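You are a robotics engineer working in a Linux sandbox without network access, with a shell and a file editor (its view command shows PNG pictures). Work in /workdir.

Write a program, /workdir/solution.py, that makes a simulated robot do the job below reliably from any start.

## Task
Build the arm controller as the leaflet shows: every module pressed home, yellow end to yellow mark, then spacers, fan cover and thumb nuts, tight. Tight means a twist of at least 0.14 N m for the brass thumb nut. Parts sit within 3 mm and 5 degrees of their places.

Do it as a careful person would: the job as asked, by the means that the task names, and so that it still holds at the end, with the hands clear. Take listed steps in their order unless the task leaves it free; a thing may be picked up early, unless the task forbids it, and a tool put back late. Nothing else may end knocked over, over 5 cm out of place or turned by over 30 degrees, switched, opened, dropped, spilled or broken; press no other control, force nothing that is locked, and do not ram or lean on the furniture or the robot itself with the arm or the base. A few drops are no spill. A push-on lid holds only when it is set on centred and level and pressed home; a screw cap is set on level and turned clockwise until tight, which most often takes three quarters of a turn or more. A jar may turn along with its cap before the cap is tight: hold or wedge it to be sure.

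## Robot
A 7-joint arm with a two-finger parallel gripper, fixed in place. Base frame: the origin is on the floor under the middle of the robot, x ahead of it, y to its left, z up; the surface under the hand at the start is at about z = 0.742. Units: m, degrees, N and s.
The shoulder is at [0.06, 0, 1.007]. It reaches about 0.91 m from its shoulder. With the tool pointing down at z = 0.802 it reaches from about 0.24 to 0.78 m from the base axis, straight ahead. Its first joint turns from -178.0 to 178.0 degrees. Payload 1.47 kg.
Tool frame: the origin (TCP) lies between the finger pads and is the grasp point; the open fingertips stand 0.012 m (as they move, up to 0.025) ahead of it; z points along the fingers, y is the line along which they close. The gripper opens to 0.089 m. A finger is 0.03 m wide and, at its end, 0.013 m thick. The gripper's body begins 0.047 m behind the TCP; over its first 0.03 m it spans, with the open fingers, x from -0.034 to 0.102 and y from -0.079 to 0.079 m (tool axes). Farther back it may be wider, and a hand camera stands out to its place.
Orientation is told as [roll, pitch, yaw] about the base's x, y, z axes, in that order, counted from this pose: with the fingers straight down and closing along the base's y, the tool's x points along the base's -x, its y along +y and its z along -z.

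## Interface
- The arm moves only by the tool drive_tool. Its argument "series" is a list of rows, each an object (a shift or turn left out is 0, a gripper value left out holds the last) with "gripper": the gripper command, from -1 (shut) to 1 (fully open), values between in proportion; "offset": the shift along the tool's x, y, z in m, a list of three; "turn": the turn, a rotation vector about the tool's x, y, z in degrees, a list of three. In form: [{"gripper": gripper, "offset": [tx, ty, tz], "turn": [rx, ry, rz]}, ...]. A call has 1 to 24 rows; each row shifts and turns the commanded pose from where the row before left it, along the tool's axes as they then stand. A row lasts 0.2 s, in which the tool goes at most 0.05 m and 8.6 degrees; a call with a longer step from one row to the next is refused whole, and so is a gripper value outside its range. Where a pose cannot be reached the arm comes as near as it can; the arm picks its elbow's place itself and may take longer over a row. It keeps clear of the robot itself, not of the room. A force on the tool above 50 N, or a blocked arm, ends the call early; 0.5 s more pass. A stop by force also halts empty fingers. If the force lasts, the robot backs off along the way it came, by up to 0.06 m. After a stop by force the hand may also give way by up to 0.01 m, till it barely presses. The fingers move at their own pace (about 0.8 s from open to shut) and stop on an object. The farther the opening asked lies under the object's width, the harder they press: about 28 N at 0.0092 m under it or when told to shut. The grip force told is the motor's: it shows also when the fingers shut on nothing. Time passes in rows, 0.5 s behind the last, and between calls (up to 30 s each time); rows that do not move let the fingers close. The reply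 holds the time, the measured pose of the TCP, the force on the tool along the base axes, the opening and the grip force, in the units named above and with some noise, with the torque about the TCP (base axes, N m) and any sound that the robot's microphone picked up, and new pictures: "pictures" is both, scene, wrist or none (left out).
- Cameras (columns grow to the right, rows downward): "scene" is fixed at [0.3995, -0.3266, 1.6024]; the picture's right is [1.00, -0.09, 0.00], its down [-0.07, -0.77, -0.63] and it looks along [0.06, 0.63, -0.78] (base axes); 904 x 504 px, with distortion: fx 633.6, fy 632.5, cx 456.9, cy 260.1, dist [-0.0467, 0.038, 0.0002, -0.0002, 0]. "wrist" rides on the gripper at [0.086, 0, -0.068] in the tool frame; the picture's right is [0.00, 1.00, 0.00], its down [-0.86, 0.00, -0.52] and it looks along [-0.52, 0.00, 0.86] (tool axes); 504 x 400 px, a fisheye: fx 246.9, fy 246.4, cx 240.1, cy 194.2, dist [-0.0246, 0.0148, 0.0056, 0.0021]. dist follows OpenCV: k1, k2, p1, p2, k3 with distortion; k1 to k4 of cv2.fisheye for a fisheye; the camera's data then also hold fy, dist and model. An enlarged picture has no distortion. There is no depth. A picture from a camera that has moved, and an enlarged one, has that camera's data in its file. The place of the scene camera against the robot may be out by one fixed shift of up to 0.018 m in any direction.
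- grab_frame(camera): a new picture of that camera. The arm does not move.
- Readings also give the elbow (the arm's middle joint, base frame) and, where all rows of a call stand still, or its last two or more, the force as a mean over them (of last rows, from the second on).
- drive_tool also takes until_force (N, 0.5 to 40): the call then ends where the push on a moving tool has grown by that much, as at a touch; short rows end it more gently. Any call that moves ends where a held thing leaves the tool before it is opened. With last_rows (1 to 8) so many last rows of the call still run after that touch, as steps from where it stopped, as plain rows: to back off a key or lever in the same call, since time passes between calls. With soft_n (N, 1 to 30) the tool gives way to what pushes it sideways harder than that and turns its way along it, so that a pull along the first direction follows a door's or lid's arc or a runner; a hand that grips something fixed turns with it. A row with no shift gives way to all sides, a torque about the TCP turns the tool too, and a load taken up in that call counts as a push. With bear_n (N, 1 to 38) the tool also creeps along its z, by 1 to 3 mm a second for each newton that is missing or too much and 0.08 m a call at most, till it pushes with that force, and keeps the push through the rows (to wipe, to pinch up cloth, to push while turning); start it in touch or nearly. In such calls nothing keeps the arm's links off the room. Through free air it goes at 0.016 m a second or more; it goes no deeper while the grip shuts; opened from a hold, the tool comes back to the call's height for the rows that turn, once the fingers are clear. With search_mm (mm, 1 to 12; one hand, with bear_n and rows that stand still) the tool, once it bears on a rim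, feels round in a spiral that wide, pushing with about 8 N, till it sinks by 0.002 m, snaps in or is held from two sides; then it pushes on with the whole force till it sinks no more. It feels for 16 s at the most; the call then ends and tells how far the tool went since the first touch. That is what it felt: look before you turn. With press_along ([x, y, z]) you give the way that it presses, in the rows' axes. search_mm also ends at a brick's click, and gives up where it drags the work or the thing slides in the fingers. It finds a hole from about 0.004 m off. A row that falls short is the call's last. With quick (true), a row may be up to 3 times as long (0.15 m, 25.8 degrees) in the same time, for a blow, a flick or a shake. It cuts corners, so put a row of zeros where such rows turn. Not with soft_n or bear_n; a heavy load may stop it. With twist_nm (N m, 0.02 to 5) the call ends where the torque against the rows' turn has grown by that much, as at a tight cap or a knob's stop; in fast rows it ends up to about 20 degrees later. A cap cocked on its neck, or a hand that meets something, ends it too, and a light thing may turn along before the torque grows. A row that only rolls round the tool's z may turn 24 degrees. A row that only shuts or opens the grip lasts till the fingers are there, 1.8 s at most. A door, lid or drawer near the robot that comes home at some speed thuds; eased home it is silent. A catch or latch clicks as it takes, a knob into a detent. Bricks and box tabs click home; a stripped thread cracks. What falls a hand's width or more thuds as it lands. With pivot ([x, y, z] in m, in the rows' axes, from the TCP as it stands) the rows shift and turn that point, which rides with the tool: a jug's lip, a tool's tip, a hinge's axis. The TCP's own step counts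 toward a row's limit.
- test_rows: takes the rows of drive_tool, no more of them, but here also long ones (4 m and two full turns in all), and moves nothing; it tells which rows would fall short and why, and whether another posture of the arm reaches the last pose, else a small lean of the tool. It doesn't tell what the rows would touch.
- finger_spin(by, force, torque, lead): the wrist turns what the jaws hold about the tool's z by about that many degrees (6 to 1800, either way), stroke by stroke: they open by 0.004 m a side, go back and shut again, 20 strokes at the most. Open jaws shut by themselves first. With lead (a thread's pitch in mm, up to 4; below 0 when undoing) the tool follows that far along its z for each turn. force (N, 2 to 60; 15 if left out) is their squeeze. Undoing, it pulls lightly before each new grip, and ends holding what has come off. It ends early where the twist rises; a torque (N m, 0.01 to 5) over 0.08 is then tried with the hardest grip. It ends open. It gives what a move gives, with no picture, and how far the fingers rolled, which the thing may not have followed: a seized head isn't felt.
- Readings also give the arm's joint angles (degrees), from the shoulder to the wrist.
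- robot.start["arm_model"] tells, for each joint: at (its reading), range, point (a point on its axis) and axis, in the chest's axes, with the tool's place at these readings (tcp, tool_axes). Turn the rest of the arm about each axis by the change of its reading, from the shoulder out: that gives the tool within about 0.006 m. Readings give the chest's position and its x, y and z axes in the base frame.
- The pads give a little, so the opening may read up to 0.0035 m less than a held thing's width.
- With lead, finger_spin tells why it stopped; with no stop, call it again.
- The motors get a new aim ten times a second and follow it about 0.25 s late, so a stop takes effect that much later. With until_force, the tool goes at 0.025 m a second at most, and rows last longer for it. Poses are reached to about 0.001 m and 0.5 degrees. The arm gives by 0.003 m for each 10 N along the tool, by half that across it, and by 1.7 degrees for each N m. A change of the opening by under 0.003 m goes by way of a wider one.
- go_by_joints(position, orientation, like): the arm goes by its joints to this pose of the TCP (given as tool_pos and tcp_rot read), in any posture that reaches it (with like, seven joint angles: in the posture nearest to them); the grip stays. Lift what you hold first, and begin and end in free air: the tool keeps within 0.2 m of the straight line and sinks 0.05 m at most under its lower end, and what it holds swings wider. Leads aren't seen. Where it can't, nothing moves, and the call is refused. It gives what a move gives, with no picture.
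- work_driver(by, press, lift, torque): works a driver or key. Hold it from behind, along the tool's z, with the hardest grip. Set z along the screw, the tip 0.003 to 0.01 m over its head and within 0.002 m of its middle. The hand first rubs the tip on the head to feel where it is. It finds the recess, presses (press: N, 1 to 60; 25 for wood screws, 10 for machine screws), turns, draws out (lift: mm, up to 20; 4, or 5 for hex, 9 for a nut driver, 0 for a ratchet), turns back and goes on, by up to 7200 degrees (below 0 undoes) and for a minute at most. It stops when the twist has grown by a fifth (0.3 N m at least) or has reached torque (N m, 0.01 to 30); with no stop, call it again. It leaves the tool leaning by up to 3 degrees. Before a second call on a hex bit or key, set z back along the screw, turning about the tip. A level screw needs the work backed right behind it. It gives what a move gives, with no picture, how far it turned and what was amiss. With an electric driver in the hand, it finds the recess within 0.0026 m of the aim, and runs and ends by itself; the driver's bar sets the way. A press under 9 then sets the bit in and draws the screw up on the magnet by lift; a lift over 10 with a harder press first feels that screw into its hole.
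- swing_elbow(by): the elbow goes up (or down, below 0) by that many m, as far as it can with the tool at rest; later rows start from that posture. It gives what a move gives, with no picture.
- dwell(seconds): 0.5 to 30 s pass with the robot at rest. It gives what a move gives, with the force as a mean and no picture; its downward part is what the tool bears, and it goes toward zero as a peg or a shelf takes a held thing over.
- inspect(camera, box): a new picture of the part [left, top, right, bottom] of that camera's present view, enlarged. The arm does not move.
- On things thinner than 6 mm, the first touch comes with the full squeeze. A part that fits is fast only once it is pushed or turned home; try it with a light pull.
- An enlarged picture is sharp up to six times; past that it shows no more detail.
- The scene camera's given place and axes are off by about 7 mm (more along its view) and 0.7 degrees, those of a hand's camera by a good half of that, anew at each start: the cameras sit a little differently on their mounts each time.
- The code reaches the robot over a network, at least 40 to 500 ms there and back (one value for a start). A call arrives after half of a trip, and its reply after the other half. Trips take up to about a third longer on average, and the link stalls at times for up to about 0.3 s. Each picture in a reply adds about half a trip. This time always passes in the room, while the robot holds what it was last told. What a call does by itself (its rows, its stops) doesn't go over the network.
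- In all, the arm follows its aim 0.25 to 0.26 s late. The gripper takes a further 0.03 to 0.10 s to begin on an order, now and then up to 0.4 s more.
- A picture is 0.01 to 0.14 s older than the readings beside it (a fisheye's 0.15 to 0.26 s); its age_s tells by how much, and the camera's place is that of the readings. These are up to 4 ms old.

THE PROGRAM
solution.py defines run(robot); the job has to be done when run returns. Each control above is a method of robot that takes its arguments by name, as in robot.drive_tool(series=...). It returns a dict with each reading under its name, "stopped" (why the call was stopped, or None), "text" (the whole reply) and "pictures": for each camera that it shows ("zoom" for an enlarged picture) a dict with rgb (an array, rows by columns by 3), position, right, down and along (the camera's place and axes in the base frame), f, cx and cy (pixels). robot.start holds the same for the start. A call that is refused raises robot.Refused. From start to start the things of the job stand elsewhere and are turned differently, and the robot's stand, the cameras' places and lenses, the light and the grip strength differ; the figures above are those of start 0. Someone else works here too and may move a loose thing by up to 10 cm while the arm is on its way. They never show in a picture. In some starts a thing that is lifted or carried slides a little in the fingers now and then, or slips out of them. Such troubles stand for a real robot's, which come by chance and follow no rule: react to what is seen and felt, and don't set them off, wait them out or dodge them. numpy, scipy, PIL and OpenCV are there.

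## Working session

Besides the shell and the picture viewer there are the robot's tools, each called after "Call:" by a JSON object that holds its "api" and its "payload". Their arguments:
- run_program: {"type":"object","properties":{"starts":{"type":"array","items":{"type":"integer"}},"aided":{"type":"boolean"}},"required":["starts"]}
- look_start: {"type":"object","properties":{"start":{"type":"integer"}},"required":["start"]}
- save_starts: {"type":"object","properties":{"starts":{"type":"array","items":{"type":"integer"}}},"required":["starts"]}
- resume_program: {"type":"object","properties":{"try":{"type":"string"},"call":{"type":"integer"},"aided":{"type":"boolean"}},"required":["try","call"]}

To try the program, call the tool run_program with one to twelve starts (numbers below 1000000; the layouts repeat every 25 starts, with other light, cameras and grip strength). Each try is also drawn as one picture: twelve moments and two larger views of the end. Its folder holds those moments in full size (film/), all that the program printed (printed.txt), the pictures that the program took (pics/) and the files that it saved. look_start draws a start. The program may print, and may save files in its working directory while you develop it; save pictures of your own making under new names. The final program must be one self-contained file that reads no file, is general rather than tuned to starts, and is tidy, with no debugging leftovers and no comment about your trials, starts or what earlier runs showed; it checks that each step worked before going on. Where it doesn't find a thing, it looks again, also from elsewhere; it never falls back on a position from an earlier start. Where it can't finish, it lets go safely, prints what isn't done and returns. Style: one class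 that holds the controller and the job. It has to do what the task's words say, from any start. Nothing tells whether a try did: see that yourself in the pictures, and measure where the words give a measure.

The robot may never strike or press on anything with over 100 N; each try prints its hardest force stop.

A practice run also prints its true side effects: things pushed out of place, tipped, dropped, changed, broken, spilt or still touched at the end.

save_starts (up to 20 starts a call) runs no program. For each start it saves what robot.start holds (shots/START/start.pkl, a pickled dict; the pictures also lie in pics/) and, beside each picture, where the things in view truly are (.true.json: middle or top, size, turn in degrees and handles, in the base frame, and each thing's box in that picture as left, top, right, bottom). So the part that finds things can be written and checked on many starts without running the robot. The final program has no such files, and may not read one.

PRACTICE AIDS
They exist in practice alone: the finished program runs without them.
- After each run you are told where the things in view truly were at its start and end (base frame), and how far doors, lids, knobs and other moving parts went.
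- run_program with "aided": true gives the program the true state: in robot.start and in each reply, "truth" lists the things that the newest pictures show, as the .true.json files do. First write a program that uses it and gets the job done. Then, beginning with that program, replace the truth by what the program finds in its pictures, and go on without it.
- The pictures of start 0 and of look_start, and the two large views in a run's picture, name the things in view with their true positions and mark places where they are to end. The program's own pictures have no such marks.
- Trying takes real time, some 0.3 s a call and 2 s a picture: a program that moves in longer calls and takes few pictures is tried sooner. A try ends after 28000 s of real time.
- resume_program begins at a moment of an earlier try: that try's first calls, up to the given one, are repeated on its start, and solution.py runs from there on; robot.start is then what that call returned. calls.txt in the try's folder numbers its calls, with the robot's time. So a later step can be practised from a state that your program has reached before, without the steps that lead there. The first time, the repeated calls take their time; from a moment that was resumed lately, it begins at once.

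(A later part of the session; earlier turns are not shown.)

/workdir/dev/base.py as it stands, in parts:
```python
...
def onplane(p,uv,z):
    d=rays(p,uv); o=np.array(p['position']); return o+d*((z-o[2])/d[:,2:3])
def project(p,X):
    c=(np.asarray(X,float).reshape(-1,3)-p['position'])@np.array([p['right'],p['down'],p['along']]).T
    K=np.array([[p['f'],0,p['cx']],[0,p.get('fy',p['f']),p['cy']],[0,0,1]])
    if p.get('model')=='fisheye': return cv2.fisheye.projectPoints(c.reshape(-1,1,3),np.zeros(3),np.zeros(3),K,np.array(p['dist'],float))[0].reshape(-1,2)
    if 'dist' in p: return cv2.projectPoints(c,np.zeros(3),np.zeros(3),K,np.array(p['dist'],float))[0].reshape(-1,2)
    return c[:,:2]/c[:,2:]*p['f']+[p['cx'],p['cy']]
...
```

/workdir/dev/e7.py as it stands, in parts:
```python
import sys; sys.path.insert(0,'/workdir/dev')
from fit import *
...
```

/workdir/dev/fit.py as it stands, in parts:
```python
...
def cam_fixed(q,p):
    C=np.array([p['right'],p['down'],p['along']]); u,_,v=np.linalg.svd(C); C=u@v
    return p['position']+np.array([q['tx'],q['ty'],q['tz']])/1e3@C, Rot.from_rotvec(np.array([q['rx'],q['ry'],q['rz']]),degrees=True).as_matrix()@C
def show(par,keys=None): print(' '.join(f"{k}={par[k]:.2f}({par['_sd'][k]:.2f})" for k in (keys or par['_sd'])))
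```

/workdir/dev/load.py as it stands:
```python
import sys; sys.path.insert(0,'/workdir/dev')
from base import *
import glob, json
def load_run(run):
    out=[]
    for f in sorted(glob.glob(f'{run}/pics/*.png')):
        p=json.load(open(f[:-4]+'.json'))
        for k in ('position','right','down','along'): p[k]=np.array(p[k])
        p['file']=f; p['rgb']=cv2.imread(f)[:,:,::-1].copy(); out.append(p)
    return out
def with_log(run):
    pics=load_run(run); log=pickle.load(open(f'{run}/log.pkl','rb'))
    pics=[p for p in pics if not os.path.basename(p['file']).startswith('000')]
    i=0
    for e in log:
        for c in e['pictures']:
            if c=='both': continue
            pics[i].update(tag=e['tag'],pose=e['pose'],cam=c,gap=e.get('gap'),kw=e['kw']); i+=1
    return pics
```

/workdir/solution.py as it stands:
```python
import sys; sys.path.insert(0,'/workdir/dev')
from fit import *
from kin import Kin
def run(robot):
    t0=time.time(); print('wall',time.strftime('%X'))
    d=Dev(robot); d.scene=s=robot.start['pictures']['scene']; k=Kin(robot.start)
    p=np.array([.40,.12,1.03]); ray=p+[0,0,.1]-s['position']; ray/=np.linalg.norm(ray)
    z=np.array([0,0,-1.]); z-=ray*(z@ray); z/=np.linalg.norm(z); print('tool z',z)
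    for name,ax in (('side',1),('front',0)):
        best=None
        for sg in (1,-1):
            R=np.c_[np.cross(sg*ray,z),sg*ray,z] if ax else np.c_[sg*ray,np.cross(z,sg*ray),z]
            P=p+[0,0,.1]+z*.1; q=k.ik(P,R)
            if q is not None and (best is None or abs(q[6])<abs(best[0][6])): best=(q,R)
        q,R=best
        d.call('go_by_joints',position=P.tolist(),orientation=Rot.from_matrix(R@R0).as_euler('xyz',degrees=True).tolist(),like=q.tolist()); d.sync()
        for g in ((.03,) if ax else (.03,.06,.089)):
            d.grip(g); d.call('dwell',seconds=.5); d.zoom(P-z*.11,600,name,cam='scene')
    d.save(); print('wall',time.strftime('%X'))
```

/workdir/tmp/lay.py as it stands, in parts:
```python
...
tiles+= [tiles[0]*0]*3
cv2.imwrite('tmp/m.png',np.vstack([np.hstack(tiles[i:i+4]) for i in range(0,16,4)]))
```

Call:
{"api": "run_program", "payload": {"starts": [12,10], "aided": true}}

```text
start 12: the program ran to its end; ended at 17 s after 14 calls; force stops 0; side effects: none; picture: runs/010_start12/film.png
truly, at the start (base frame, m): white cover spacer middle [0.486, 0.494, 0.758], turned -88.0 degrees; white cover spacer middle [0.432, 0.481, 0.758], turned -162.0 degrees; white cover spacer middle [0.45, 0.534, 0.758], turned 101.0 degrees; white cover spacer middle [0.387, 0.577, 0.758], turned -127.0 degrees; clear fan cover middle [0.259, 0.497, 0.753], turned -129.0 degrees; red driver module middle [0.683, 0.209, 0.753], turned 74.0 degrees; purple driver module middle [0.755, 0.244, 0.753], turned 65.0 degrees; purple driver module middle [0.465, 0.121, 0.753], turned -26.0 degrees; red driver module middle [0.602, 0.031, 0.753], turned -169.0 degrees; blue processor stick middle [0.589, 0.191, 0.749], turned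 8.0 degrees; black radio module middle [0.674, 0.148, 0.749], turned 171.0 degrees; teal power module middle [0.585, 0.123, 0.752], turned -48.0 degrees; orange relay middle [0.754, 0.156, 0.753], turned 115.0 degrees; orange relay middle [0.678, 0.319, 0.753], turned -29.0 degrees; green terminal plug middle [0.585, 0.423, 0.752], turned -124.0 degrees; green terminal plug middle [0.863, 0.306, 0.752], turned 150.0 degrees
truly, at the end (base frame, m): white cover spacer middle [0.486, 0.494, 0.758], turned -88.0 degrees; white cover spacer middle [0.432, 0.481, 0.758], turned -162.0 degrees; white cover spacer middle [0.45, 0.534, 0.758], turned 101.0 degrees; white cover spacer middle [0.387, 0.577, 0.758], turned -127.0 degrees; clear fan cover middle [0.259, 0.497, 0.753], turned -129.0 degrees; red driver module middle [0.683, 0.209, 0.753], turned 74.0 degrees; purple driver module middle [0.755, 0.244, 0.753], turned 65.0 degrees; purple driver module middle [0.465, 0.121, 0.753], turned -26.0 degrees; red driver module middle [0.602, 0.031, 0.753], turned -169.0 degrees; blue processor stick middle [0.589, 0.191, 0.749], turned 8.0 degrees; black radio module middle [0.674, 0.148, 0.749], turned 171.0 degrees; teal power module middle [0.585, 0.123, 0.752], turned -48.0 degrees; orange relay middle [0.754, 0.156, 0.753], turned 115.0 degrees; orange relay middle [0.678, 0.319, 0.753], turned -29.0 degrees; green terminal plug middle [0.585, 0.423, 0.752], turned -124.0 degrees; green terminal plug middle [0.863, 0.306, 0.752], turned 150.0 degrees
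.4306, 0.0785, 1.0446] [30.8, 0.0, -143.5] F [1.0, 0.2, 0.0] M [-0.02, 0.0, 0.0] gap 0.0301 0.0 q [27.0, -25.4, 1.7, 134.0, -31.9, 70.0, 2.9] None real 0.8
      ['mean force: [-0.03, -0.01, -0.1]', "joints allow a turn about the tool's z of: [210.0, -190.0]"]
3 dwell  t 6.3 [0.4306, 0.0785, 1.0446] [30.8, 0.0, -143.5] F [-0.4, 1.1, -0.9] M [0.01, 0.01, 0.02] gap 0.0301 0.0 q [27.0, -25.4, 1.7, 134.0, -31.9, 70.0, 2.9] None real 1.5
      ['mean force: [-0.11, 0.03, 0.13]']
4 inspect side 1.49 times; it has an f, cx and cy of its own real 1.5
5 go_by_joints  t 9.1 [0.4309, 0.0785, 1.0441] [-0.2, -30.9, -53.2] F [-0.2, 0.5, -0.5] M [0.0, -0.03, 0.04] gap 0.0301 0.0 q [28.7, -25.3, 0.4, 134.0, -32.6, 70.3, -86.8] None real 1.7
6 drive_tool grip t 9.9 [0.4308, 0.0786, 1.0441] [-0.2, -30.9, -53.3] F [0.7, -0.7, -0.6] M [-0.03, -0.06, -0.03] gap 0.0301 0.1 q [28.7, -25.3, 0.4, 134.0, -32.6, 70.3, -86.6] None real 0.7
      ['mean force: [-0.1, 0.17, -0.26]', "joints allow a turn about the tool's z of: [300.0, -90.0]"]
7 dwell  t 11.0 [0.4308, 0.0785, 1.0441] [-0.2, -30.9, -53.3] F [0.5, 0.9, 0.9] M [0.06, 0.0, 0.0] gap 0.0301 0.0 q [28.7, -25.3, 0.4, 134.0, -32.6, 70.3, -86.6] None real 0.8
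      ['mean force: [0.13, -0.44, 0.25]']
8 inspect front 1.49 times; it has an f, cx and cy of its own real 1.9
9 drive_tool grip t 12.3 [0.4308, 0.0786, 1.0441] [-0.2, -30.9, -53.3] F [0.5, 0.2, -0.2] M [-0.01, -0.04, 0.03] gap 0.06 0.1 q [28.7, -25.3, 0.4, 134.0, -32.6, 70.3, -86.6] None real 0.9
      ['mean force: [-0.05, -0.1, -0.16]', "joints allow a turn about the tool's z of: [300.0, -90.0]"]
10 dwell  t 13.4 [0.4308, 0.0785, 1.0441] [-0.2, -30.9, -53.3] F [-0.3, 0.4, 0.5] M [0.0, 0.0, 0.05] gap 0.06 0.1 q [28.7, -25.3, 0.4, 134.0, -32.6, 70.3, -86.6] None real 0.6
      ['mean force: [-0.06, -0.3, -0.04]']
11 inspect front 1.49 times; it has an f, cx and cy of its own real 1.4
12 drive_tool grip t 15.2 [0.4308, 0.0786, 1.0441] [-0.2, -30.9, -53.3] F [-0.2, 0.4, 0.1] M [-0.01, 0.04, 0.0] gap 0.089 0.0 q [28.7, -25.3, 0.4, 134.0, -32.6, 70.3, -86.6] None real 1.0
      ['mean force: [0.05, -0.16, 0.02]', "joints allow a turn about the tool's z of: [300.0, -90.0]"]
13 dwell  t 16.3 [0.4308, 0.0786, 1.0441] [-0.2, -30.9, -53.3] F [-1.3, -0.4, -0.4] M [0.0, -0.01, 0.05] gap 0.089 0.1 q [28.7, -25.3, 0.4, 134.0, -32.6, 70.3, -86.6] None real 0.8
      ['mean force: [-0.29, 0.02, 0.1]']
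14 inspect front 1.49 times; it has an f, cx and cy of its own real 1.8
wall 11:24:11

start 10: the program ran to its end; ended at 22 s after 14 calls; force stops 0; side effects: none; picture: runs/010_start10/film.png
truly, at the start (base frame, m): white cover spacer middle [0.282, 0.675, 0.758], turned -46.0 degrees; white cover spacer middle [0.446, 0.405, 0.758], turned -176.0 degrees; white cover spacer middle [0.256, 0.724, 0.758], turned -27.0 degrees; white cover spacer middle [0.344, 0.719, 0.758], turned -117.0 degrees; clear fan cover middle [0.245, 0.525, 0.753], turned 38.0 degrees; red driver module middle [0.534, 0.388, 0.753], turned -79.0 degrees; purple driver module middle [0.502, 0.287, 0.753], turned -93.0 degrees; purple driver module middle [0.53, 0.068, 0.753], turned 91.0 degrees; red driver module middle [0.433, 0.186, 0.753], turned -16.0 degrees; blue processor stick middle [0.298, 0.274, 0.749], turned 46.0 degrees; black radio module middle [0.244, 0.321, 0.749], turned 162.0 degrees; teal power module middle [0.532, 0.226, 0.752], turned -6.0 degrees; orange relay middle [0.562, 0.289, 0.753], turned -119.0 degrees; orange relay middle [0.406, 0.15, 0.753], turned -170.0 degrees; green terminal plug middle [0.507, 0.16, 0.752], turned 131.0 degrees; green terminal plug middle [0.465, 0.207, 0.752], turned 47.0 degrees
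truly, at the end (base frame, m): white cover spacer middle [0.282, 0.675, 0.758], turned -46.0 degrees; white cover spacer middle [0.446, 0.405, 0.758], turned -176.0 degrees; white cover spacer middle [0.256, 0.724, 0.758], turned -27.0 degrees; white cover spacer middle [0.344, 0.719, 0.758], turned -117.0 degrees; clear fan cover middle [0.245, 0.525, 0.753], turned 38.0 degrees; red driver module middle [0.534, 0.388, 0.753], turned -79.0 degrees; purple driver module middle [0.502, 0.287, 0.753], turned -93.0 degrees; purple driver module middle [0.53, 0.068, 0.753], turned 91.0 degrees; red driver module middle [0.433, 0.186, 0.753], turned -16.0 degrees; blue processor stick middle [0.298, 0.274, 0.749], turned 46.0 degrees; black radio module middle [0.244, 0.321, 0.749], turned 162.0 degrees; teal power module middle [0.532, 0.226, 0.752], turned -6.0 degrees; orange relay middle [0.562, 0.289, 0.753], turned -119.0 degrees; orange relay middle [0.406, 0.15, 0.753], turned -170.0 degrees; green terminal plug middle [0.507, 0.16, 0.752], turned 131.0 degrees; green terminal plug middle [0.465, 0.207, 0.752], turned 47.0 degrees
 1.0415] [27.7, 0.0, 171.3] F [0.4, -0.6, -0.9] M [-0.03, -0.02, -0.01] gap 0.0304 0.1 q [26.1, -15.0, 1.8, 121.2, -21.4, 91.0, 39.4] None real 1.0
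      ['mean force: [-0.01, 0.05, -0.21]', "joints allow a turn about the tool's z of: [140.0, -220.0]"]
3 dwell  t 7.8 [0.3936, 0.0742, 1.0415] [27.7, 0.0, 171.3] F [-0.5, -0.8, -0.3] M [0.02, 0.03, 0.0] gap 0.0304 0.0 q [26.1, -15.0, 1.8, 121.2, -21.4, 91.0, 39.4] None real 1.7
      ['mean force: [0.42, 0.18, -0.08]']
4 inspect side 1.49 times; it has an f, cx and cy of its own real 1.7
5 go_by_joints  t 11.4 [0.393, 0.0742, 1.0415] [-0.2, -27.7, -98.6] F [0.4, -0.1, -0.3] M [0.0, 0.0, -0.02] gap 0.0304 0.0 q [30.7, -15.0, -2.2, 121.2, -22.1, 91.6, -49.8] None real 1.8
6 drive_tool grip t 12.6 [0.393, 0.074, 1.0415] [-0.2, -27.7, -98.7] F [0.1, -0.7, -0.2] M [-0.02, 0.02, 0.03] gap 0.0304 0.2 q [30.7, -15.0, -2.2, 121.2, -22.1, 91.6, -49.7] None real 0.7
      ['mean force: [-0.1, -0.35, 0.37]', "joints allow a turn about the tool's z of: [230.0, -130.0]"]
7 dwell  t 14.0 [0.393, 0.0741, 1.0415] [-0.2, -27.7, -98.7] F [-0.1, -0.2, 0.2] M [-0.01, -0.01, 0.02] gap 0.0304 0.1 q [30.7, -15.0, -2.2, 121.2, -22.1, 91.6, -49.7] None real 1.7
      ['mean force: [0.1, 0.14, -0.18]']
8 inspect front 1.49 times; it has an f, cx and cy of its own real 1.5
9 drive_tool grip t 16.2 [0.393, 0.0741, 1.0415] [-0.2, -27.7, -98.7] F [0.3, -0.4, 0.0] M [0.01, -0.02, 0.0] gap 0.0604 0.1 q [30.7, -15.0, -2.2, 121.2, -22.1, 91.6, -49.7] None real 1.1
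      ['mean force: [-0.21, 0.0, -0.01]', "joints allow a turn about the tool's z of: [230.0, -130.0]"]
10 dwell  t 17.8 [0.393, 0.074, 1.0415] [-0.2, -27.7, -98.7] F [0.6, 0.5, 0.2] M [0.01, -0.01, -0.01] gap 0.0604 0.1 q [30.7, -15.0, -2.2, 121.2, -22.1, 91.6, -49.7] None real 0.8
      ['mean force: [0.15, 0.06, 0.16]']
11 inspect front 1.49 times; it has an f, cx and cy of its own real 1.6
12 drive_tool grip t 20.1 [0.393, 0.0741, 1.0415] [-0.2, -27.7, -98.7] F [-0.1, -0.1, -0.3] M [-0.04, 0.0, 0.01] gap 0.0886 0.0 q [30.7, -15.0, -2.2, 121.2, -22.1, 91.6, -49.7] None real 1.4
      ['mean force: [0.2, 0.15, 0.17]', "joints allow a turn about the tool's z of: [230.0, -130.0]"]
13 dwell  t 21.5 [0.393, 0.074, 1.0415] [-0.2, -27.7, -98.7] F [0.9, -0.3, 0.1] M [0.0, -0.02, 0.0] gap 0.0886 0.1 q [30.7, -15.0, -2.2, 121.2, -22.1, 91.6, -49.7] None real 0.9
      ['mean force: [-0.38, -0.05, -0.27]']
14 inspect front 1.49 times; it has an f, cx and cy of its own real 1.8
wall 11:24:13
```

```bash
cd /workdir; cat > tmp/hand.py <<'EOF'
import sys; sys.path.insert(0,'/workdir/dev')
from fit import *
P=with_log('runs/010_start12'); out=[]
for p in P:
    t=np.array(p['pose'][0]); R=rpy(p['pose'][1]); ax=0 if p['tag']=='side' else 1
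    k=2.5
    a,z=np.meshgrid(np.arange(-120,130,1/k),np.arange(-270,50,1/k)); X=np.zeros(a.shape+(3,)); X[...,ax]=a; X[...,2]=z
    im=cv2.remap(p['rgb'],project(p,X.reshape(-1,3)/1e3@R.T+t).reshape(a.shape+(2,)).astype(np.float32),None,cv2.INTER_LINEAR)[...,::-1].copy()
    im=(255*(im/255.)**.6).astype(np.uint8)
    for v in range(-120,130,20): cv2.line(im,(int((v+120)*k),0),(int((v+120)*k),2000),(0,255,255) if v else (0,0,255),1); cv2.putText(im,str(v),(int((v+120)*k)+2,12),0,.4,(0,0,255))
    for v in range(-260,50,20): cv2.line(im,(0,int((v+270)*k)),(2000,int((v+270)*k)),(0,255,255) if v else (0,0,255),1); cv2.putText(im,str(v),(2,int((v+270)*k)-2),0,.4,(0,0,255))
    out.append(im); print(np.linalg.norm(p['position']-t))
cv2.imwrite('tmp/m.png',np.vstack([np.hstack(out[:2]),np.hstack(out[2:])]))
EOF
python3 tmp/hand.py
```

```text
0.6718935704410336
0.672119230494114
0.672119230494114
0.6721812925096919
```

View /workdir/tmp/m.png

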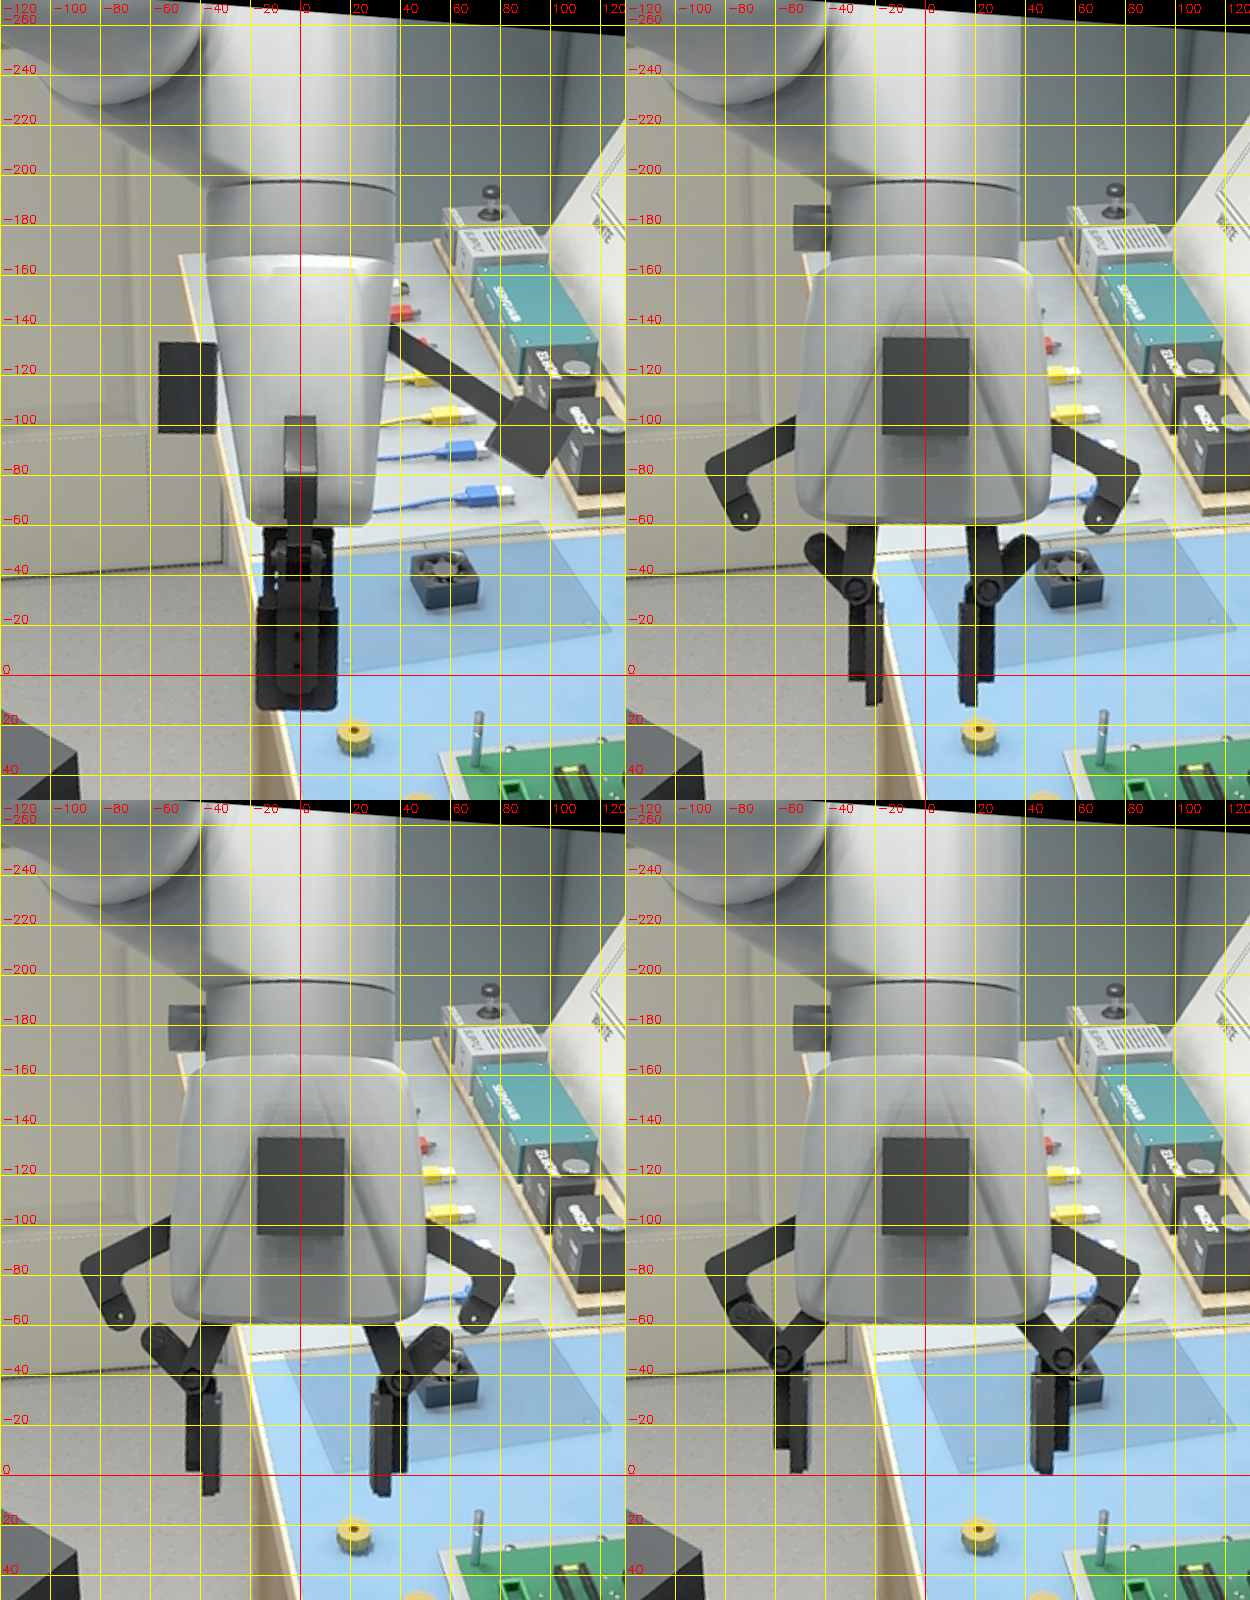

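```bash
mkdir -p /workdir/dev/src; cd /workdir/dev; cat > src/a_head.py <<'EOF'
"""Builds the arm controller: modules, spacers, fan cover and thumb nuts.

Lengths are in mm and angles in degrees. A pose is a 4 x 4 matrix in the base frame.
"""
from itertools import product
from types import SimpleNamespace as Record

import cv2
import numpy as np
from numpy.linalg import inv, norm
from scipy import ndimage
from scipy.spatial.transform import Rotation

X, Y, Z = np.eye(3)


# ---------------------------------------------------------------- geometry

def shift(x=0.0, y=0.0, z=0.0):
    pose = np.eye(4)
    pose[:3, 3] = x, y, z
    return pose


def turn(axis, angle):
    pose = np.eye(4)
    pose[:3, :3] = cv2.Rodrigues(np.radians(angle) * np.asarray(axis, float))[0]
    return pose


def motion(step):
    """The pose for a shift and a rotation vector, given as six numbers."""
    return shift(*step[:3]) @ turn(step[3:], 1)


def difference(start, end):
    """The shift and rotation vector from one pose to another, in the axes of the first."""
    between = inv(start) @ end
    return np.r_[between[:3, 3], Rotation.from_matrix(between[:3, :3]).as_rotvec(degrees=True)]


def apply(pose, points):
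    return np.asarray(points, float) @ pose[:3, :3].T + pose[:3, 3]


def wrap(angle):
    return (angle + 180) % 360 - 180


def heading(vector):
    return np.degrees(np.arctan2(vector[1], vector[0]))


def hand(yaw, tilt=0.0):
    """Fingers down and camera toward yaw; a positive tilt raises the camera's side."""
    return turn(Z, yaw) @ turn(X, 180) @ turn(Y, tilt)


def fingertip(gap):
    """How far the fingertips stand ahead of the TCP at this opening."""
    return np.sqrt(55 ** 2 - (gap / 2 - 8.5) ** 2) - 29.7


def prism(outline, low, high, colour):
    """An upright convex solid: its corners and the planes that bound it."""
    sides = np.roll(outline, -1, 0) - outline
    normals = np.c_[sides[:, 1], -sides[:, 0]] / norm(sides, axis=1)[:, None]
    walls = np.c_[normals, np.zeros(len(outline)), -(normals * outline).sum(1)]
    corners = np.array([np.c_[outline, np.full(len(outline), z)] for z in (low, high)])
    return Record(corners=corners, planes=np.r_[walls, [[0, 0, 1, -high], [0, 0, -1, low]]],
                  low=low, high=high, colour=colour, round=len(outline) > 4)


def block(x, y, length, width, low, high, colour=None, angle=0):
    square = np.array([[1, 1], [-1, 1], [-1, -1], [1, -1]]) * [length / 2, width / 2]
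    return prism(square @ turn(Z, angle)[:2, :2].T + [x, y], low, high, colour)


def rod(x, y, diameter, low, high, colour=None):
    angles = np.radians(np.arange(0, 360, 15))
    return prism(np.c_[np.cos(angles), np.sin(angles)] * diameter / 2 + [x, y], low, high, colour)


def region(pose, low, high):
    """The six planes of a box that spans low to high in the given frame."""
    planes = np.r_[np.c_[np.eye(3), -np.array(high, float)], np.c_[-np.eye(3), low]]
    return planes @ inv(pose)


def skin(low, high, spacing):
    """Points on the surface of a box."""
    axes = [np.linspace(a, b, int(np.ceil((b - a) / spacing)) + 1) for a, b in zip(low, high)]
    points = np.array(list(product(*axes)))
    return points[((points == low) | (points == high)).any(1)]


def hidden(points, eye, bodies):
    """Which points are hidden from the eye by convex bodies, each given by its planes."""
    result = np.zeros(len(points), bool)
    for planes in bodies:
        start = points @ planes[:, :3].T + planes[:, 3] + 0.12
        slope = (eye - points) @ planes[:, :3].T + 1e-9
        crossing = -start / slope
        result |= np.where(slope > 0, crossing, 1).min(1) > np.where(slope < 0, crossing, 0).max(1)
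    return result

EOF
cat > src/c_robot.py <<'EOF'

class Assembler:
    """The robot's controller and the job."""

    def __init__(self, robot):
        self.robot = robot
        start = robot.start
        model, chest = start['arm_model'], np.array(start['chest axes']).T
        origin = 1000 * np.array(start['chest position'])
        self.rest_joints, self.joint_range = np.array(model['at']), np.array(model['range'])
        self.joint_points = 1000 * np.array(model['point']) @ chest.T + origin
        self.joint_axes = np.array(model['axis']) @ chest.T
        self.joint_axes /= norm(self.joint_axes, axis=1)[:, None]
        self.rest_tool = shift(*(1000 * chest @ model['tcp'] + origin))
        self.rest_tool[:3, :3] = Rotation.from_matrix(chest @ np.array(model['tool_axes']).T).as_matrix()
        self.shoulder = self.joint_points[1]
        self.read(start)
        self.aim = self.tool
        self.fisheye = self.view(start['pictures']['wrist'])
        self.mount = inv(self.tool) @ self.fisheye.camera
        self.table = TABLE
        self.board = None
        self.furniture = []
        self.parts = []
        self.fitted = []
        self.held = None

    # ------------------------------------------------------------ readings and plain moves

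    def read(self, reply):
        self.tool = shift(*(1000 * np.array(reply['tool_pos'])))
        self.tool[:3, :3] = Rotation.from_euler('xyz', reply['tcp_rot'], degrees=True).as_matrix()
        self.tool = self.tool @ hand(180)
        self.gap = 1000 * reply['finger_gap']
        self.joints = np.array(reply['joint angles'])

    def call(self, name, **arguments):
        try:
            reply = getattr(self.robot, name)(**arguments)
        except self.robot.Refused as refusal:
            raise RuntimeError(f'{name} was refused: {refusal}') from None
        if 'tool_pos' in reply:
            self.read(reply)
        return reply

    def follow(self, poses, step=45.0, pause=0, **options):
        """Drives through the poses in straight lines; gives the reason if it was stopped."""
        rows, route = [], [self.aim]
        for goal in poses:
            start, whole = route[-1], difference(route[-1], goal)
            count = int(max(norm(whole[:3]) / step, norm(whole[3:]) / 8)) + 1
            route += [start @ motion(whole * (k + 1) / count) for k in range(count)]
        for before, after in zip(route, route[1:]):
            row = difference(before, after)
            rows.append({'offset': (row[:3] / 1000).tolist(), 'turn': row[3:].tolist()})
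        rows += [{}] * pause
        for first in range(0, len(rows), 24):
            reply = self.call('drive_tool', series=rows[first:first + 24], **options)
            self.aim = route[min(first + 24, len(route) - 1)]
            if reply['stopped'] or 'out of reach' in reply['text']:
                self.aim = self.tool
                return reply['stopped'] or 'out of reach'
        return None

    def move(self, *poses, **options):
        stop = self.follow(poses, **options)
        if stop:
            raise RuntimeError(f'a move ended early: {stop}')

    def grip(self, gap):
        self.call('drive_tool', series=[{'gripper': float(np.clip(gap / FULL_GAP * 2 - 1, -1, 1))}])

    def jump(self, joints, goal):
        """Goes to the pose by the joints."""
        angles = Rotation.from_matrix((goal @ inv(hand(180)))[:3, :3]).as_euler('xyz', degrees=True)
        reply = self.call('go_by_joints', position=(goal[:3, 3] / 1000).tolist(),
                          orientation=angles.tolist(), like=joints.tolist())
        self.aim = self.tool if reply['stopped'] else goal
        if reply['stopped']:
            raise RuntimeError(f'a move ended early: {reply["stopped"]}')

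    # ------------------------------------------------------------ reach and clearance

    def forward(self, joints):
        """The tool's pose at these joint angles, with a point and the axis of each joint."""
        pose, points, axes = np.eye(4), [], []
        for point, axis, angle in zip(self.joint_points, self.joint_axes, joints - self.rest_joints):
            points.append(apply(pose, point))
            axes.append(pose[:3, :3] @ axis)
            link = turn(axis, angle)
            link[:3, 3] = point - link[:3, :3] @ point
            pose = pose @ link
        return pose @ self.rest_tool, np.array(points), np.array(axes)

    def posture(self, goal, near=None):
        """Joint angles, elbow up and well inside their range, that reach the pose, or None."""
        wrist = apply(goal, [0, 0, -290]) - self.shoulder
        if norm(wrist) > 730:
            return None
        if near is None:
            joints = np.array([heading(wrist), 25, 0, 105, 0, 50, 0])
            between = inv(self.forward(joints)[0]) @ goal
            joints[6] = heading([between[0, 0] + between[1, 1], between[1, 0] - between[0, 1]])
        else:
            joints = near.copy()
        ease = np.array([1, 1, 0.25, 1, 0.6, 1, 1])
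        for _ in range(25):
            pose, points, axes = self.forward(joints)
            miss = difference(pose, goal)
            error = np.r_[pose[:3, :3] @ miss[:3], pose[:3, :3] @ miss[3:] * 5]
            if norm(error) < 0.3:
                inside = (joints > self.joint_range[:, 0] + 12) & (joints < self.joint_range[:, 1] - 12)
                return joints if inside.all() and joints[3] > 0 else None
            slopes = np.r_[np.radians(np.cross(axes, pose[:3, 3] - points).T), 5 * axes.T] * ease
            change = ease * (slopes.T @ np.linalg.solve(slopes @ slopes.T + 0.01 * np.eye(6), error))
            joints += change / max(1, np.abs(change).max() / 25)
        return None

    def obstacles(self, without=None):
        """The planes of all that is known to stand about."""
        things = [thing for thing in self.parts + self.fitted if thing is not without]
        boxes = [region(thing.pose, *box) for thing in things for box in thing.kind.boxes]
        if self.board is not None:
            boxes += [region(self.board, *box) for box in BOARD.boxes]
        column = region(shift(*self.shoulder), (-90, -90, -400), (90, 90, 100))
        table = region(shift(z=self.table), (-2000, -2000, -500), (2000, 2000, 0))
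        return np.array(boxes + self.furniture + [column, table])

    def clearance(self, tool, gap, obstacles, load=None):
        """The least distance from the hand, and the points it carries, to the obstacles."""
        finger = FINGER + [0, gap / 2, fingertip(gap)]
        points = [HAND, finger, finger * [1, -1, 1]] + ([] if load is None else [load])
        points = apply(tool, np.concatenate(points))
        low, high = points.min(0), points.max(0)
        normals, offsets = obstacles[..., :3], obstacles[..., 3]
        least = (normals @ (low + high) / 2 - np.abs(normals) @ (high - low) / 2 + offsets).max(1)
        near = least < 30
        if not near.any():
            return 30.0
        return min(30.0, (normals[near] @ points.T + offsets[near][..., None]).max(1).min())

    def passable(self, start, end, obstacles, load, margin):
        """Whether the straight way between two postures keeps the margin from all obstacles."""
        for share in np.linspace(0, 1, int(np.abs(end - start).max() / 3) + 2)[1:]:
            tool = self.forward(start + share * (end - start))[0]
            if self.clearance(tool, self.gap, obstacles, load) < margin:
                return False
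        return True

    def route(self, goal):
        """Postures that lead from here to the goal round the leaflet and over the work."""
        start, end = self.joints, self.posture(goal)
        if end is None:
            raise RuntimeError('a pose is out of reach')
        load = None if self.held is None else apply(self.held.grip, self.held.kind.skin)
        obstacles = self.obstacles()
        margin = min(12, *(self.clearance(pose, self.gap, obstacles, load) - 3 for pose in (self.tool, goal)))

        def aside(joints, rise, inward):
            pose = self.forward(joints)[0]
            way = (self.shoulder - pose[:3, 3]) * [1, 1, 0]
            return self.posture(shift(*(way / norm(way) * inward + Z * rise)) @ pose, joints)

        detours = [(0, 0), (25, 0), (60, 0), (30, 60), (100, 60), (60, 130), (140, 130), (100, 220), (220, 100)]
        for detour in detours:
            middle, first, last = (aside(joints, *detour) for joints in ((start + end) / 2, start, end))
            for stops in [[middle], [first], [last], [first, last]] if any(detour) else [[]]:
                way = [start] + stops + [end]
                if all(stop is not None for stop in stops) and all(
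                        self.passable(a, b, obstacles, load, margin) for a, b in zip(way, way[1:])):
                    return way
        raise RuntimeError('no free way was found')

    def travel(self, goal):
        """Takes the hand to a pose in free air, gently if it holds a part."""
        way = self.route(goal)
        if self.held is None:
            for joints in way[1:-1]:
                self.jump(joints, self.forward(joints)[0])
            self.jump(way[-1], goal)
            return
        poses = [self.forward(a + share * (b - a))[0] for a, b in zip(way, way[1:])
                 for share in np.linspace(0, 1, int(np.abs(b - a).max() / 15) + 2)[1:]]
        self.move(*poses[:-1], goal, step=40)

    # ------------------------------------------------------------ pictures

    @staticmethod
    def view(picture):
        camera = shift(*(1000 * np.array(picture['position'])))
        axes = np.array([picture['right'], picture['down'], picture['along']]).T
        camera[:3, :3] = Rotation.from_matrix(axes).as_matrix()
        return Record(rgb=picture['rgb'], camera=camera, model=picture.get('model'), dist=picture.get('dist'),
                      focal=np.array([picture['f'], picture.get('fy', picture['f'])]),
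                      centre=np.array([picture['cx'], picture['cy']]), tool=None, gap=None)

    @staticmethod
    def project(view, points, camera=None):
        """The pixels at which base-frame points appear."""
        local = apply(inv(view.camera if camera is None else camera), points)
        plane = local[..., :2] / np.maximum(local[..., 2:], 1e-3)
        if view.dist is not None:
            radius = np.maximum(norm(plane, axis=-1, keepdims=True), 1e-9)
            if view.model == 'fisheye':
                angle = np.arctan(radius)
                plane = plane * angle / radius * np.polyval([*view.dist[::-1], 1], angle ** 2)
            else:
                plane = plane * np.polyval([view.dist[1], view.dist[0], 1], radius ** 2)
        return plane * view.focal + view.centre

    def look(self, point=None, span=None, settle=True):
        """A picture from the hand at rest: all it sees, or a patch that wide round a point."""
        if settle:
            self.call('dwell', seconds=0.5)
        camera = self.tool @ self.mount
        if point is None:
            picture = self.call('grab_frame', camera='wrist')['pictures']['wrist']
        else:
            half = max(42, self.fisheye.focal[0] * np.arctan(span / 2 / norm(point - camera[:3, 3])))
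            middle = self.project(self.fisheye, point, camera)
            box = np.clip([middle - half, middle + half], 0, self.fisheye.rgb.shape[1::-1])
            picture = self.call('inspect', camera='wrist', box=box.astype(int).ravel().tolist())['pictures']['zoom']
        view = self.view(picture)
        view.tool, view.gap, view.camera = self.tool, self.gap, camera
        return view

    def facing(self, point, distance, yaw, tilt, off):
        """The pose whose camera sees the point at that distance, so many degrees off the tool's z."""
        sight = self.mount[:3, 3] + distance * turn(Y, -off)[:3, 2]
        return shift(*point) @ hand(yaw, tilt) @ shift(*-sight)

    def go_and_look(self, point, distance, span, sides=(0, 45, -45, 90, -90), tilts=(10, 25, 40, -10), off=12):
        """Looks at the point from the first free place that has a clear sight of it."""
        obstacles = self.obstacles()
        outward = heading(point - self.shoulder)
        for tilt, side in product(tilts, sides):
            pose = self.facing(point, distance, outward + side, tilt, off)
            if (self.clearance(pose, self.gap, obstacles) > 15 and self.posture(pose) is not None
                    and not hidden(point[None], (pose @ self.mount)[:3, 3], self.furniture)[0]):
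                self.travel(pose)
                return self.look(point, span)
        return None
EOF
cat > src/b_tmp.py <<'EOF'
TABLE = 742.0
FULL_GAP = 89.0
FINGER = np.r_[skin((-16, 0, -42), (16, 13, 0), 4), skin((-12, 0, -72), (12, 32, -40), 8)]
HAND = np.concatenate([skin(low, high, 14) for low, high in (
    ((-7, -87, -92), (7, 87, -44)), ((-29, -52, -85), (31, 52, -47)), ((-37, -52, -155), (37, 52, -85)),
    ((70, -14, -100), (110, 14, -60)), ((37, -8, -130), (80, 8, -95)), ((-58, -18, -121), (-33, 18, -83)),
    ((-38, -45, -300), (38, 45, -155)))])
BOARD = Record(boxes=[((-111,-75,-10),(111,75,45))])
EOF
cat > build.sh <<'EOF'
#!/bin/bash
cd /workdir/dev; cat src/*.py > main.py; wc -l main.py
EOF
chmod +x build.sh; ./build.sh
cat > trace.py <<'EOF'
"""Development wrapper: records each call of the program."""
import pickle, time, re, numpy as np
SKIP=('t','tool_pos','tcp_rot','wrist_force','moment','finger_gap','gripper_force','joint angles','elbow','chest position','chest axes',"joints allow a turn about the tool's z of",'stopped')
class Trace:
    def __init__(s,robot):
        s.r=robot; s.start=robot.start; s.Refused=robot.Refused; s.log=[]; s.f=open('trace.txt','w',buffering=1); s.t0=time.time(); s.cpu=time.process_time(); s.tag=''
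    def note(s,*a): print('#',*a,file=s.f)
    def __getattr__(s,name):
        def f(**kw):
            cpu=time.process_time()-s.cpu
            try: r=getattr(s.r,name)(**kw)
            except s.Refused as e: s.note('refused',name,e); raise
            e={k:v for k,v in r.items() if k!='pictures'}
            e['pictures']={c:{k:v for k,v in p.items() if k!='rgb'} for c,p in (r.get('pictures') or {}).items()}
            e.update(name=name,kw=kw,tag=s.tag); s.log.append(e)
            o=' '.join(f'{k}={v if k!="series" else len(v)}' for k,v in kw.items() if k not in('position','orientation','like','seconds','camera'))
            if 'series' in kw and 'gripper' in kw['series'][0]: o+=' g=%.1f'%((kw['series'][0]['gripper']+1)*44.5)
            line=f'{len(s.log)} {name.replace("drive_tool","drive")} {o}'
            if 'tool_pos' in r:
                ex=[l[:90] for l in r['text'].split('\n') if l.split(':')[0] not in SKIP and not l.startswith('stopped') and (not l.startswith('mean force') or max(map(abs,eval(l[11:])))>1.2)]
                line+=f" t{r['t']} {[round(v*1e3,1) for v in r['tool_pos']]} {r['tcp_rot']} gap {r['finger_gap']*1e3:.1f}"
                if np.abs(r['wrist_force']).max()>2: line+=f" F{r['wrist_force']}"
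                if abs(r['moment'][2])>.07: line+=f" Mz{r['moment'][2]}"
                if r['stopped']: line+=' STOP '+re.sub(r'; the commanded.*','',r['stopped'])[:100]
                if ex: line+=' '+str(ex)
            if cpu>1: line+=f' cpu{cpu:.1f}'
            print(line,file=s.f); s.cpu=time.process_time()
            return r
        return f
    def save(s): pickle.dump(s.log,open('log.pkl','wb')); s.note('real',round(time.time()-s.t0),'cpu',round(time.process_time()))
EOF
cat > e8.py <<'EOF'
import os; os.environ['OMP_NUM_THREADS']=os.environ['OPENBLAS_NUM_THREADS']='1'
import sys; sys.path.insert(0,'/workdir/dev')
from main import *
from trace import Trace
import pickle, base
def run(robot):
    tr=Trace(robot); a=Assembler(tr); V=[]
    def keep(v,tag,**k):
        if v is None: tr.note('no view',tag); return
        e=tr.log[-1]; V.append(dict(vars(v),tag=tag,truth=e.get('truth'),given=list(e['pictures'].values())[0],rgb=cv2.imencode('.png',v.rgb)[1],**k))
    p=robot.start['pictures']['scene']; T=robot.start['truth']
    hsv=cv2.cvtColor(p['rgb'],cv2.COLOR_RGB2HSV); m=((hsv[...,0]>55)&(hsv[...,0]<88)&(hsv[...,1]>110)).astype(np.uint8); m=cv2.morphologyEx(m,cv2.MORPH_CLOSE,np.ones((3,3)))
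    n,l,ss,_=cv2.connectedComponentsWithStats(m); yy,xx=np.nonzero(l==1+ss[1:,4].argmax()); q=base.onplane(p,np.c_[xx,yy],.7526); (cx,cy),(w,h),y=cv2.minAreaRect((q[:,:2]*1e3).astype(np.float32))
    if w<h: y+=90
    if np.dot([-np.sin(np.radians(y)),np.cos(np.radians(y))],[cx,cy])<0: y+=180
    B=a.board=shift(cx,cy,752.6)@turn(Z,y); c=B[:3,3]
    L=B@shift(0,160,-10)
    a.furniture=[region(L@turn(X,-30),(-270,0,0),(250,300,320)),region(B,(-900,350,-50),(900,600,900)),region(L@turn(X,-30),(-900,0,0),(-370,300,320))]
    try:
        out=heading(c-a.shoulder)
        a.travel(a.facing(c,380,out,25,25)); keep(a.look(),'overview',board=B); keep(a.look(c,330,False),'board')
        for yaw,tilt,d,off,span in ((y,0,170,28,130),(y+180,0,170,28,130),(y+90,40,170,28,130),(y+90,0,260,15,240)):
            a.travel(a.facing(c,d,yaw,tilt,off)); keep(a.look(c,span),'calib')
        for u,v in ((-270,280),(-270,100),(-270,-80),(-90,-80),(-90,100),(90,100),(90,-80),(270,-80),(270,100),(270,280)):
            try: keep(a.go_and_look(apply(B,[u*(1.1 if v>200 else 1),v,0]),330,260),'tile',uv=(u,v))
            except RuntimeError as e: tr.note(e)
            if v==280 or (u,v)==(-90,100): keep(a.look(settle=False),'wide')
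        a.grip(40)
        spots=[(t['name'],1000*np.array(t['centre']),t.get('yaw',0)) for t in T]
        for d in [d for d in V if d['tag']=='tile'][::3]:
            v=Record(**d); im=cv2.imdecode(d['rgb'],1); h=cv2.cvtColor(im,cv2.COLOR_RGB2HSV); m=((h[...,0]>15)&(h[...,0]<32)&(h[...,1]>110)).astype(np.uint8)
            n,l,ss,cen=cv2.connectedComponentsWithStats(m)
            for s,ce in zip(ss[1:],cen[1:]):
                if 900<s[4]<2600 and .7<s[2]/s[3]<1.4:
                    r=v.camera[:3,:3]@np.r_[(ce-v.centre)/v.focal,1]; P=v.camera[:3,3]+r*(750-v.camera[2,3])/r[2]
                    if all(norm(P-x[1])>20 for x in spots): spots.append(('nut',P,0))
        spots.sort(key=lambda s:heading(s[1]-c))
        for i,(name,P,yaw) in enumerate(spots):
            o=heading(P-a.shoulder); side=wrap(yaw-o+(180 if i%2 else 0)); side=side if abs(side)<140 else wrap(side+180)
            try: keep(a.go_and_look(P,170,120,sides=(side,0,45,-45),tilts=(0,20,40),off=30),'hover',name=name,at=P)
            except RuntimeError as e: tr.note(name,e)
    finally:
        pickle.dump(dict(views=V,mount=a.mount,board=B,truth=T,scene=p),open('views.pkl','wb')); tr.save()
EOF
cp e8.py ../solution.py; cd ..; python3 - <<'EOF'
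import sys,pickle,time; sys.path.insert(0,'dev')
from main import *
st=pickle.load(open('shots/1/start.pkl','rb'))
a=Assembler(Record(start=st)); np.set_printoptions(precision=2,suppress=True)
print(a.mount,a.shoulder,a.joint_range,len(HAND),len(FINGER)); print(a.forward(a.joints)[0],a.tool)
t=time.time()
for tilt in (0,20,40,50,60):
  for side in (0,30,60,90,150):
    b=None
    for r in range(600,900,10):
        q=a.posture(shift(60+r,0,775)@hand(side,tilt))
        if q is not None: b=(r,q.round())
    print(tilt,side,b)
print(time.time()-t); print(st.get('truth'))
import json; print(json.load(open('shots/1/pics/000_scene.true.json'))[5])
EOF
```

```text
356 main.py
[[  0.    -0.86  -0.52  86.8 ]
 [  1.     0.     0.     0.7 ]
 [  0.    -0.52   0.86 -67.7 ]
 [  0.     0.     0.     1.  ]] [  59.9     0.01 1007.  ] [[-175.  175.]
 [-116.  118.]
 [-175.  175.]
 [  -3.  181.]
 [-175.  175.]
 [ -95.  178.]
 [-175.  175.]] 1052 412
[[  -1.     -0.      0.    304.75]
 [  -0.      1.     -0.    404.64]
 [  -0.     -0.     -1.   1060.1 ]
 [   0.      0.      0.      1.  ]] [[  -1.     0.     0.   305. ]
 [   0.     1.     0.   404.2]
 [   0.     0.    -1.  1060. ]
 [   0.     0.     0.     1. ]]
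0 0 (720, array([-0., 71., -0., 37.,  0., 72., -0.]))
0 30 (720, array([ -0.,  71.,  -0.,  37.,   0.,  72., -30.]))
0 60 (720, array([ -0.,  71.,  -0.,  37.,   0.,  72., -60.]))
0 90 (720, array([ -0.,  71.,  -0.,  37.,   0.,  72., -90.]))
0 150 (720, array([  -0.,   71.,   -0.,   37.,    0.,   72., -150.]))
20 0 (800, array([-0., 75.,  0., 36.,  0., 49., -0.]))
20 30 (790, array([ -3.,  76.,   2.,  34.,  11.,  54., -38.]))
20 60 (760, array([ -6.,  75.,   2.,  32.,  18.,  65., -72.]))
20 90 (710, array([  -7.,   69.,    2.,   42.,   19.,   72., -102.]))
20 150 (640, array([  -4.,   69.,    1.,   39.,    8.,   90., -155.]))
40 0 (850, array([-0., 78.,  0., 42.,  0., 20., -0.]))
40 30 (840, array([ -5.,  82.,   5.,  30.,  29.,  37., -54.]))
40 60 (780, array([-11.,  76.,   5.,  37.,  39.,  58., -89.]))
40 90 (700, array([ -14.,   75.,    4.,   36.,   35.,   81., -112.]))
40 150 None
50 0 (870, array([-0., 86.,  0., 34.,  0., 10., -0.]))
50 30 (850, array([ -6.,  81.,   9.,  36.,  44.,  28., -72.]))
50 60 (790, array([-13.,  82.,   7.,  31.,  48.,  60., -95.]))
50 90 (690, array([ -17.,   78.,    5.,   35.,   43.,   85., -115.]))
50 150 None
60 0 (870, array([-0., 87.,  0., 39., -0., -6.,  0.]))
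60 30 (860, array([ -7.,  85.,  14.,  32.,  59.,  26., -88.]))
60 60 (790, array([ -15.,   83.,    8.,   33.,   59.,   61., -104.]))
60 90 (670, array([ -20.,   76.,    6.,   42.,   50.,   88., -122.]))
60 150 None
0.8533241748809814
NoneTraceback (most recent call last):
  File "<stdin>", line 15, in <module>
KeyError: 5
```

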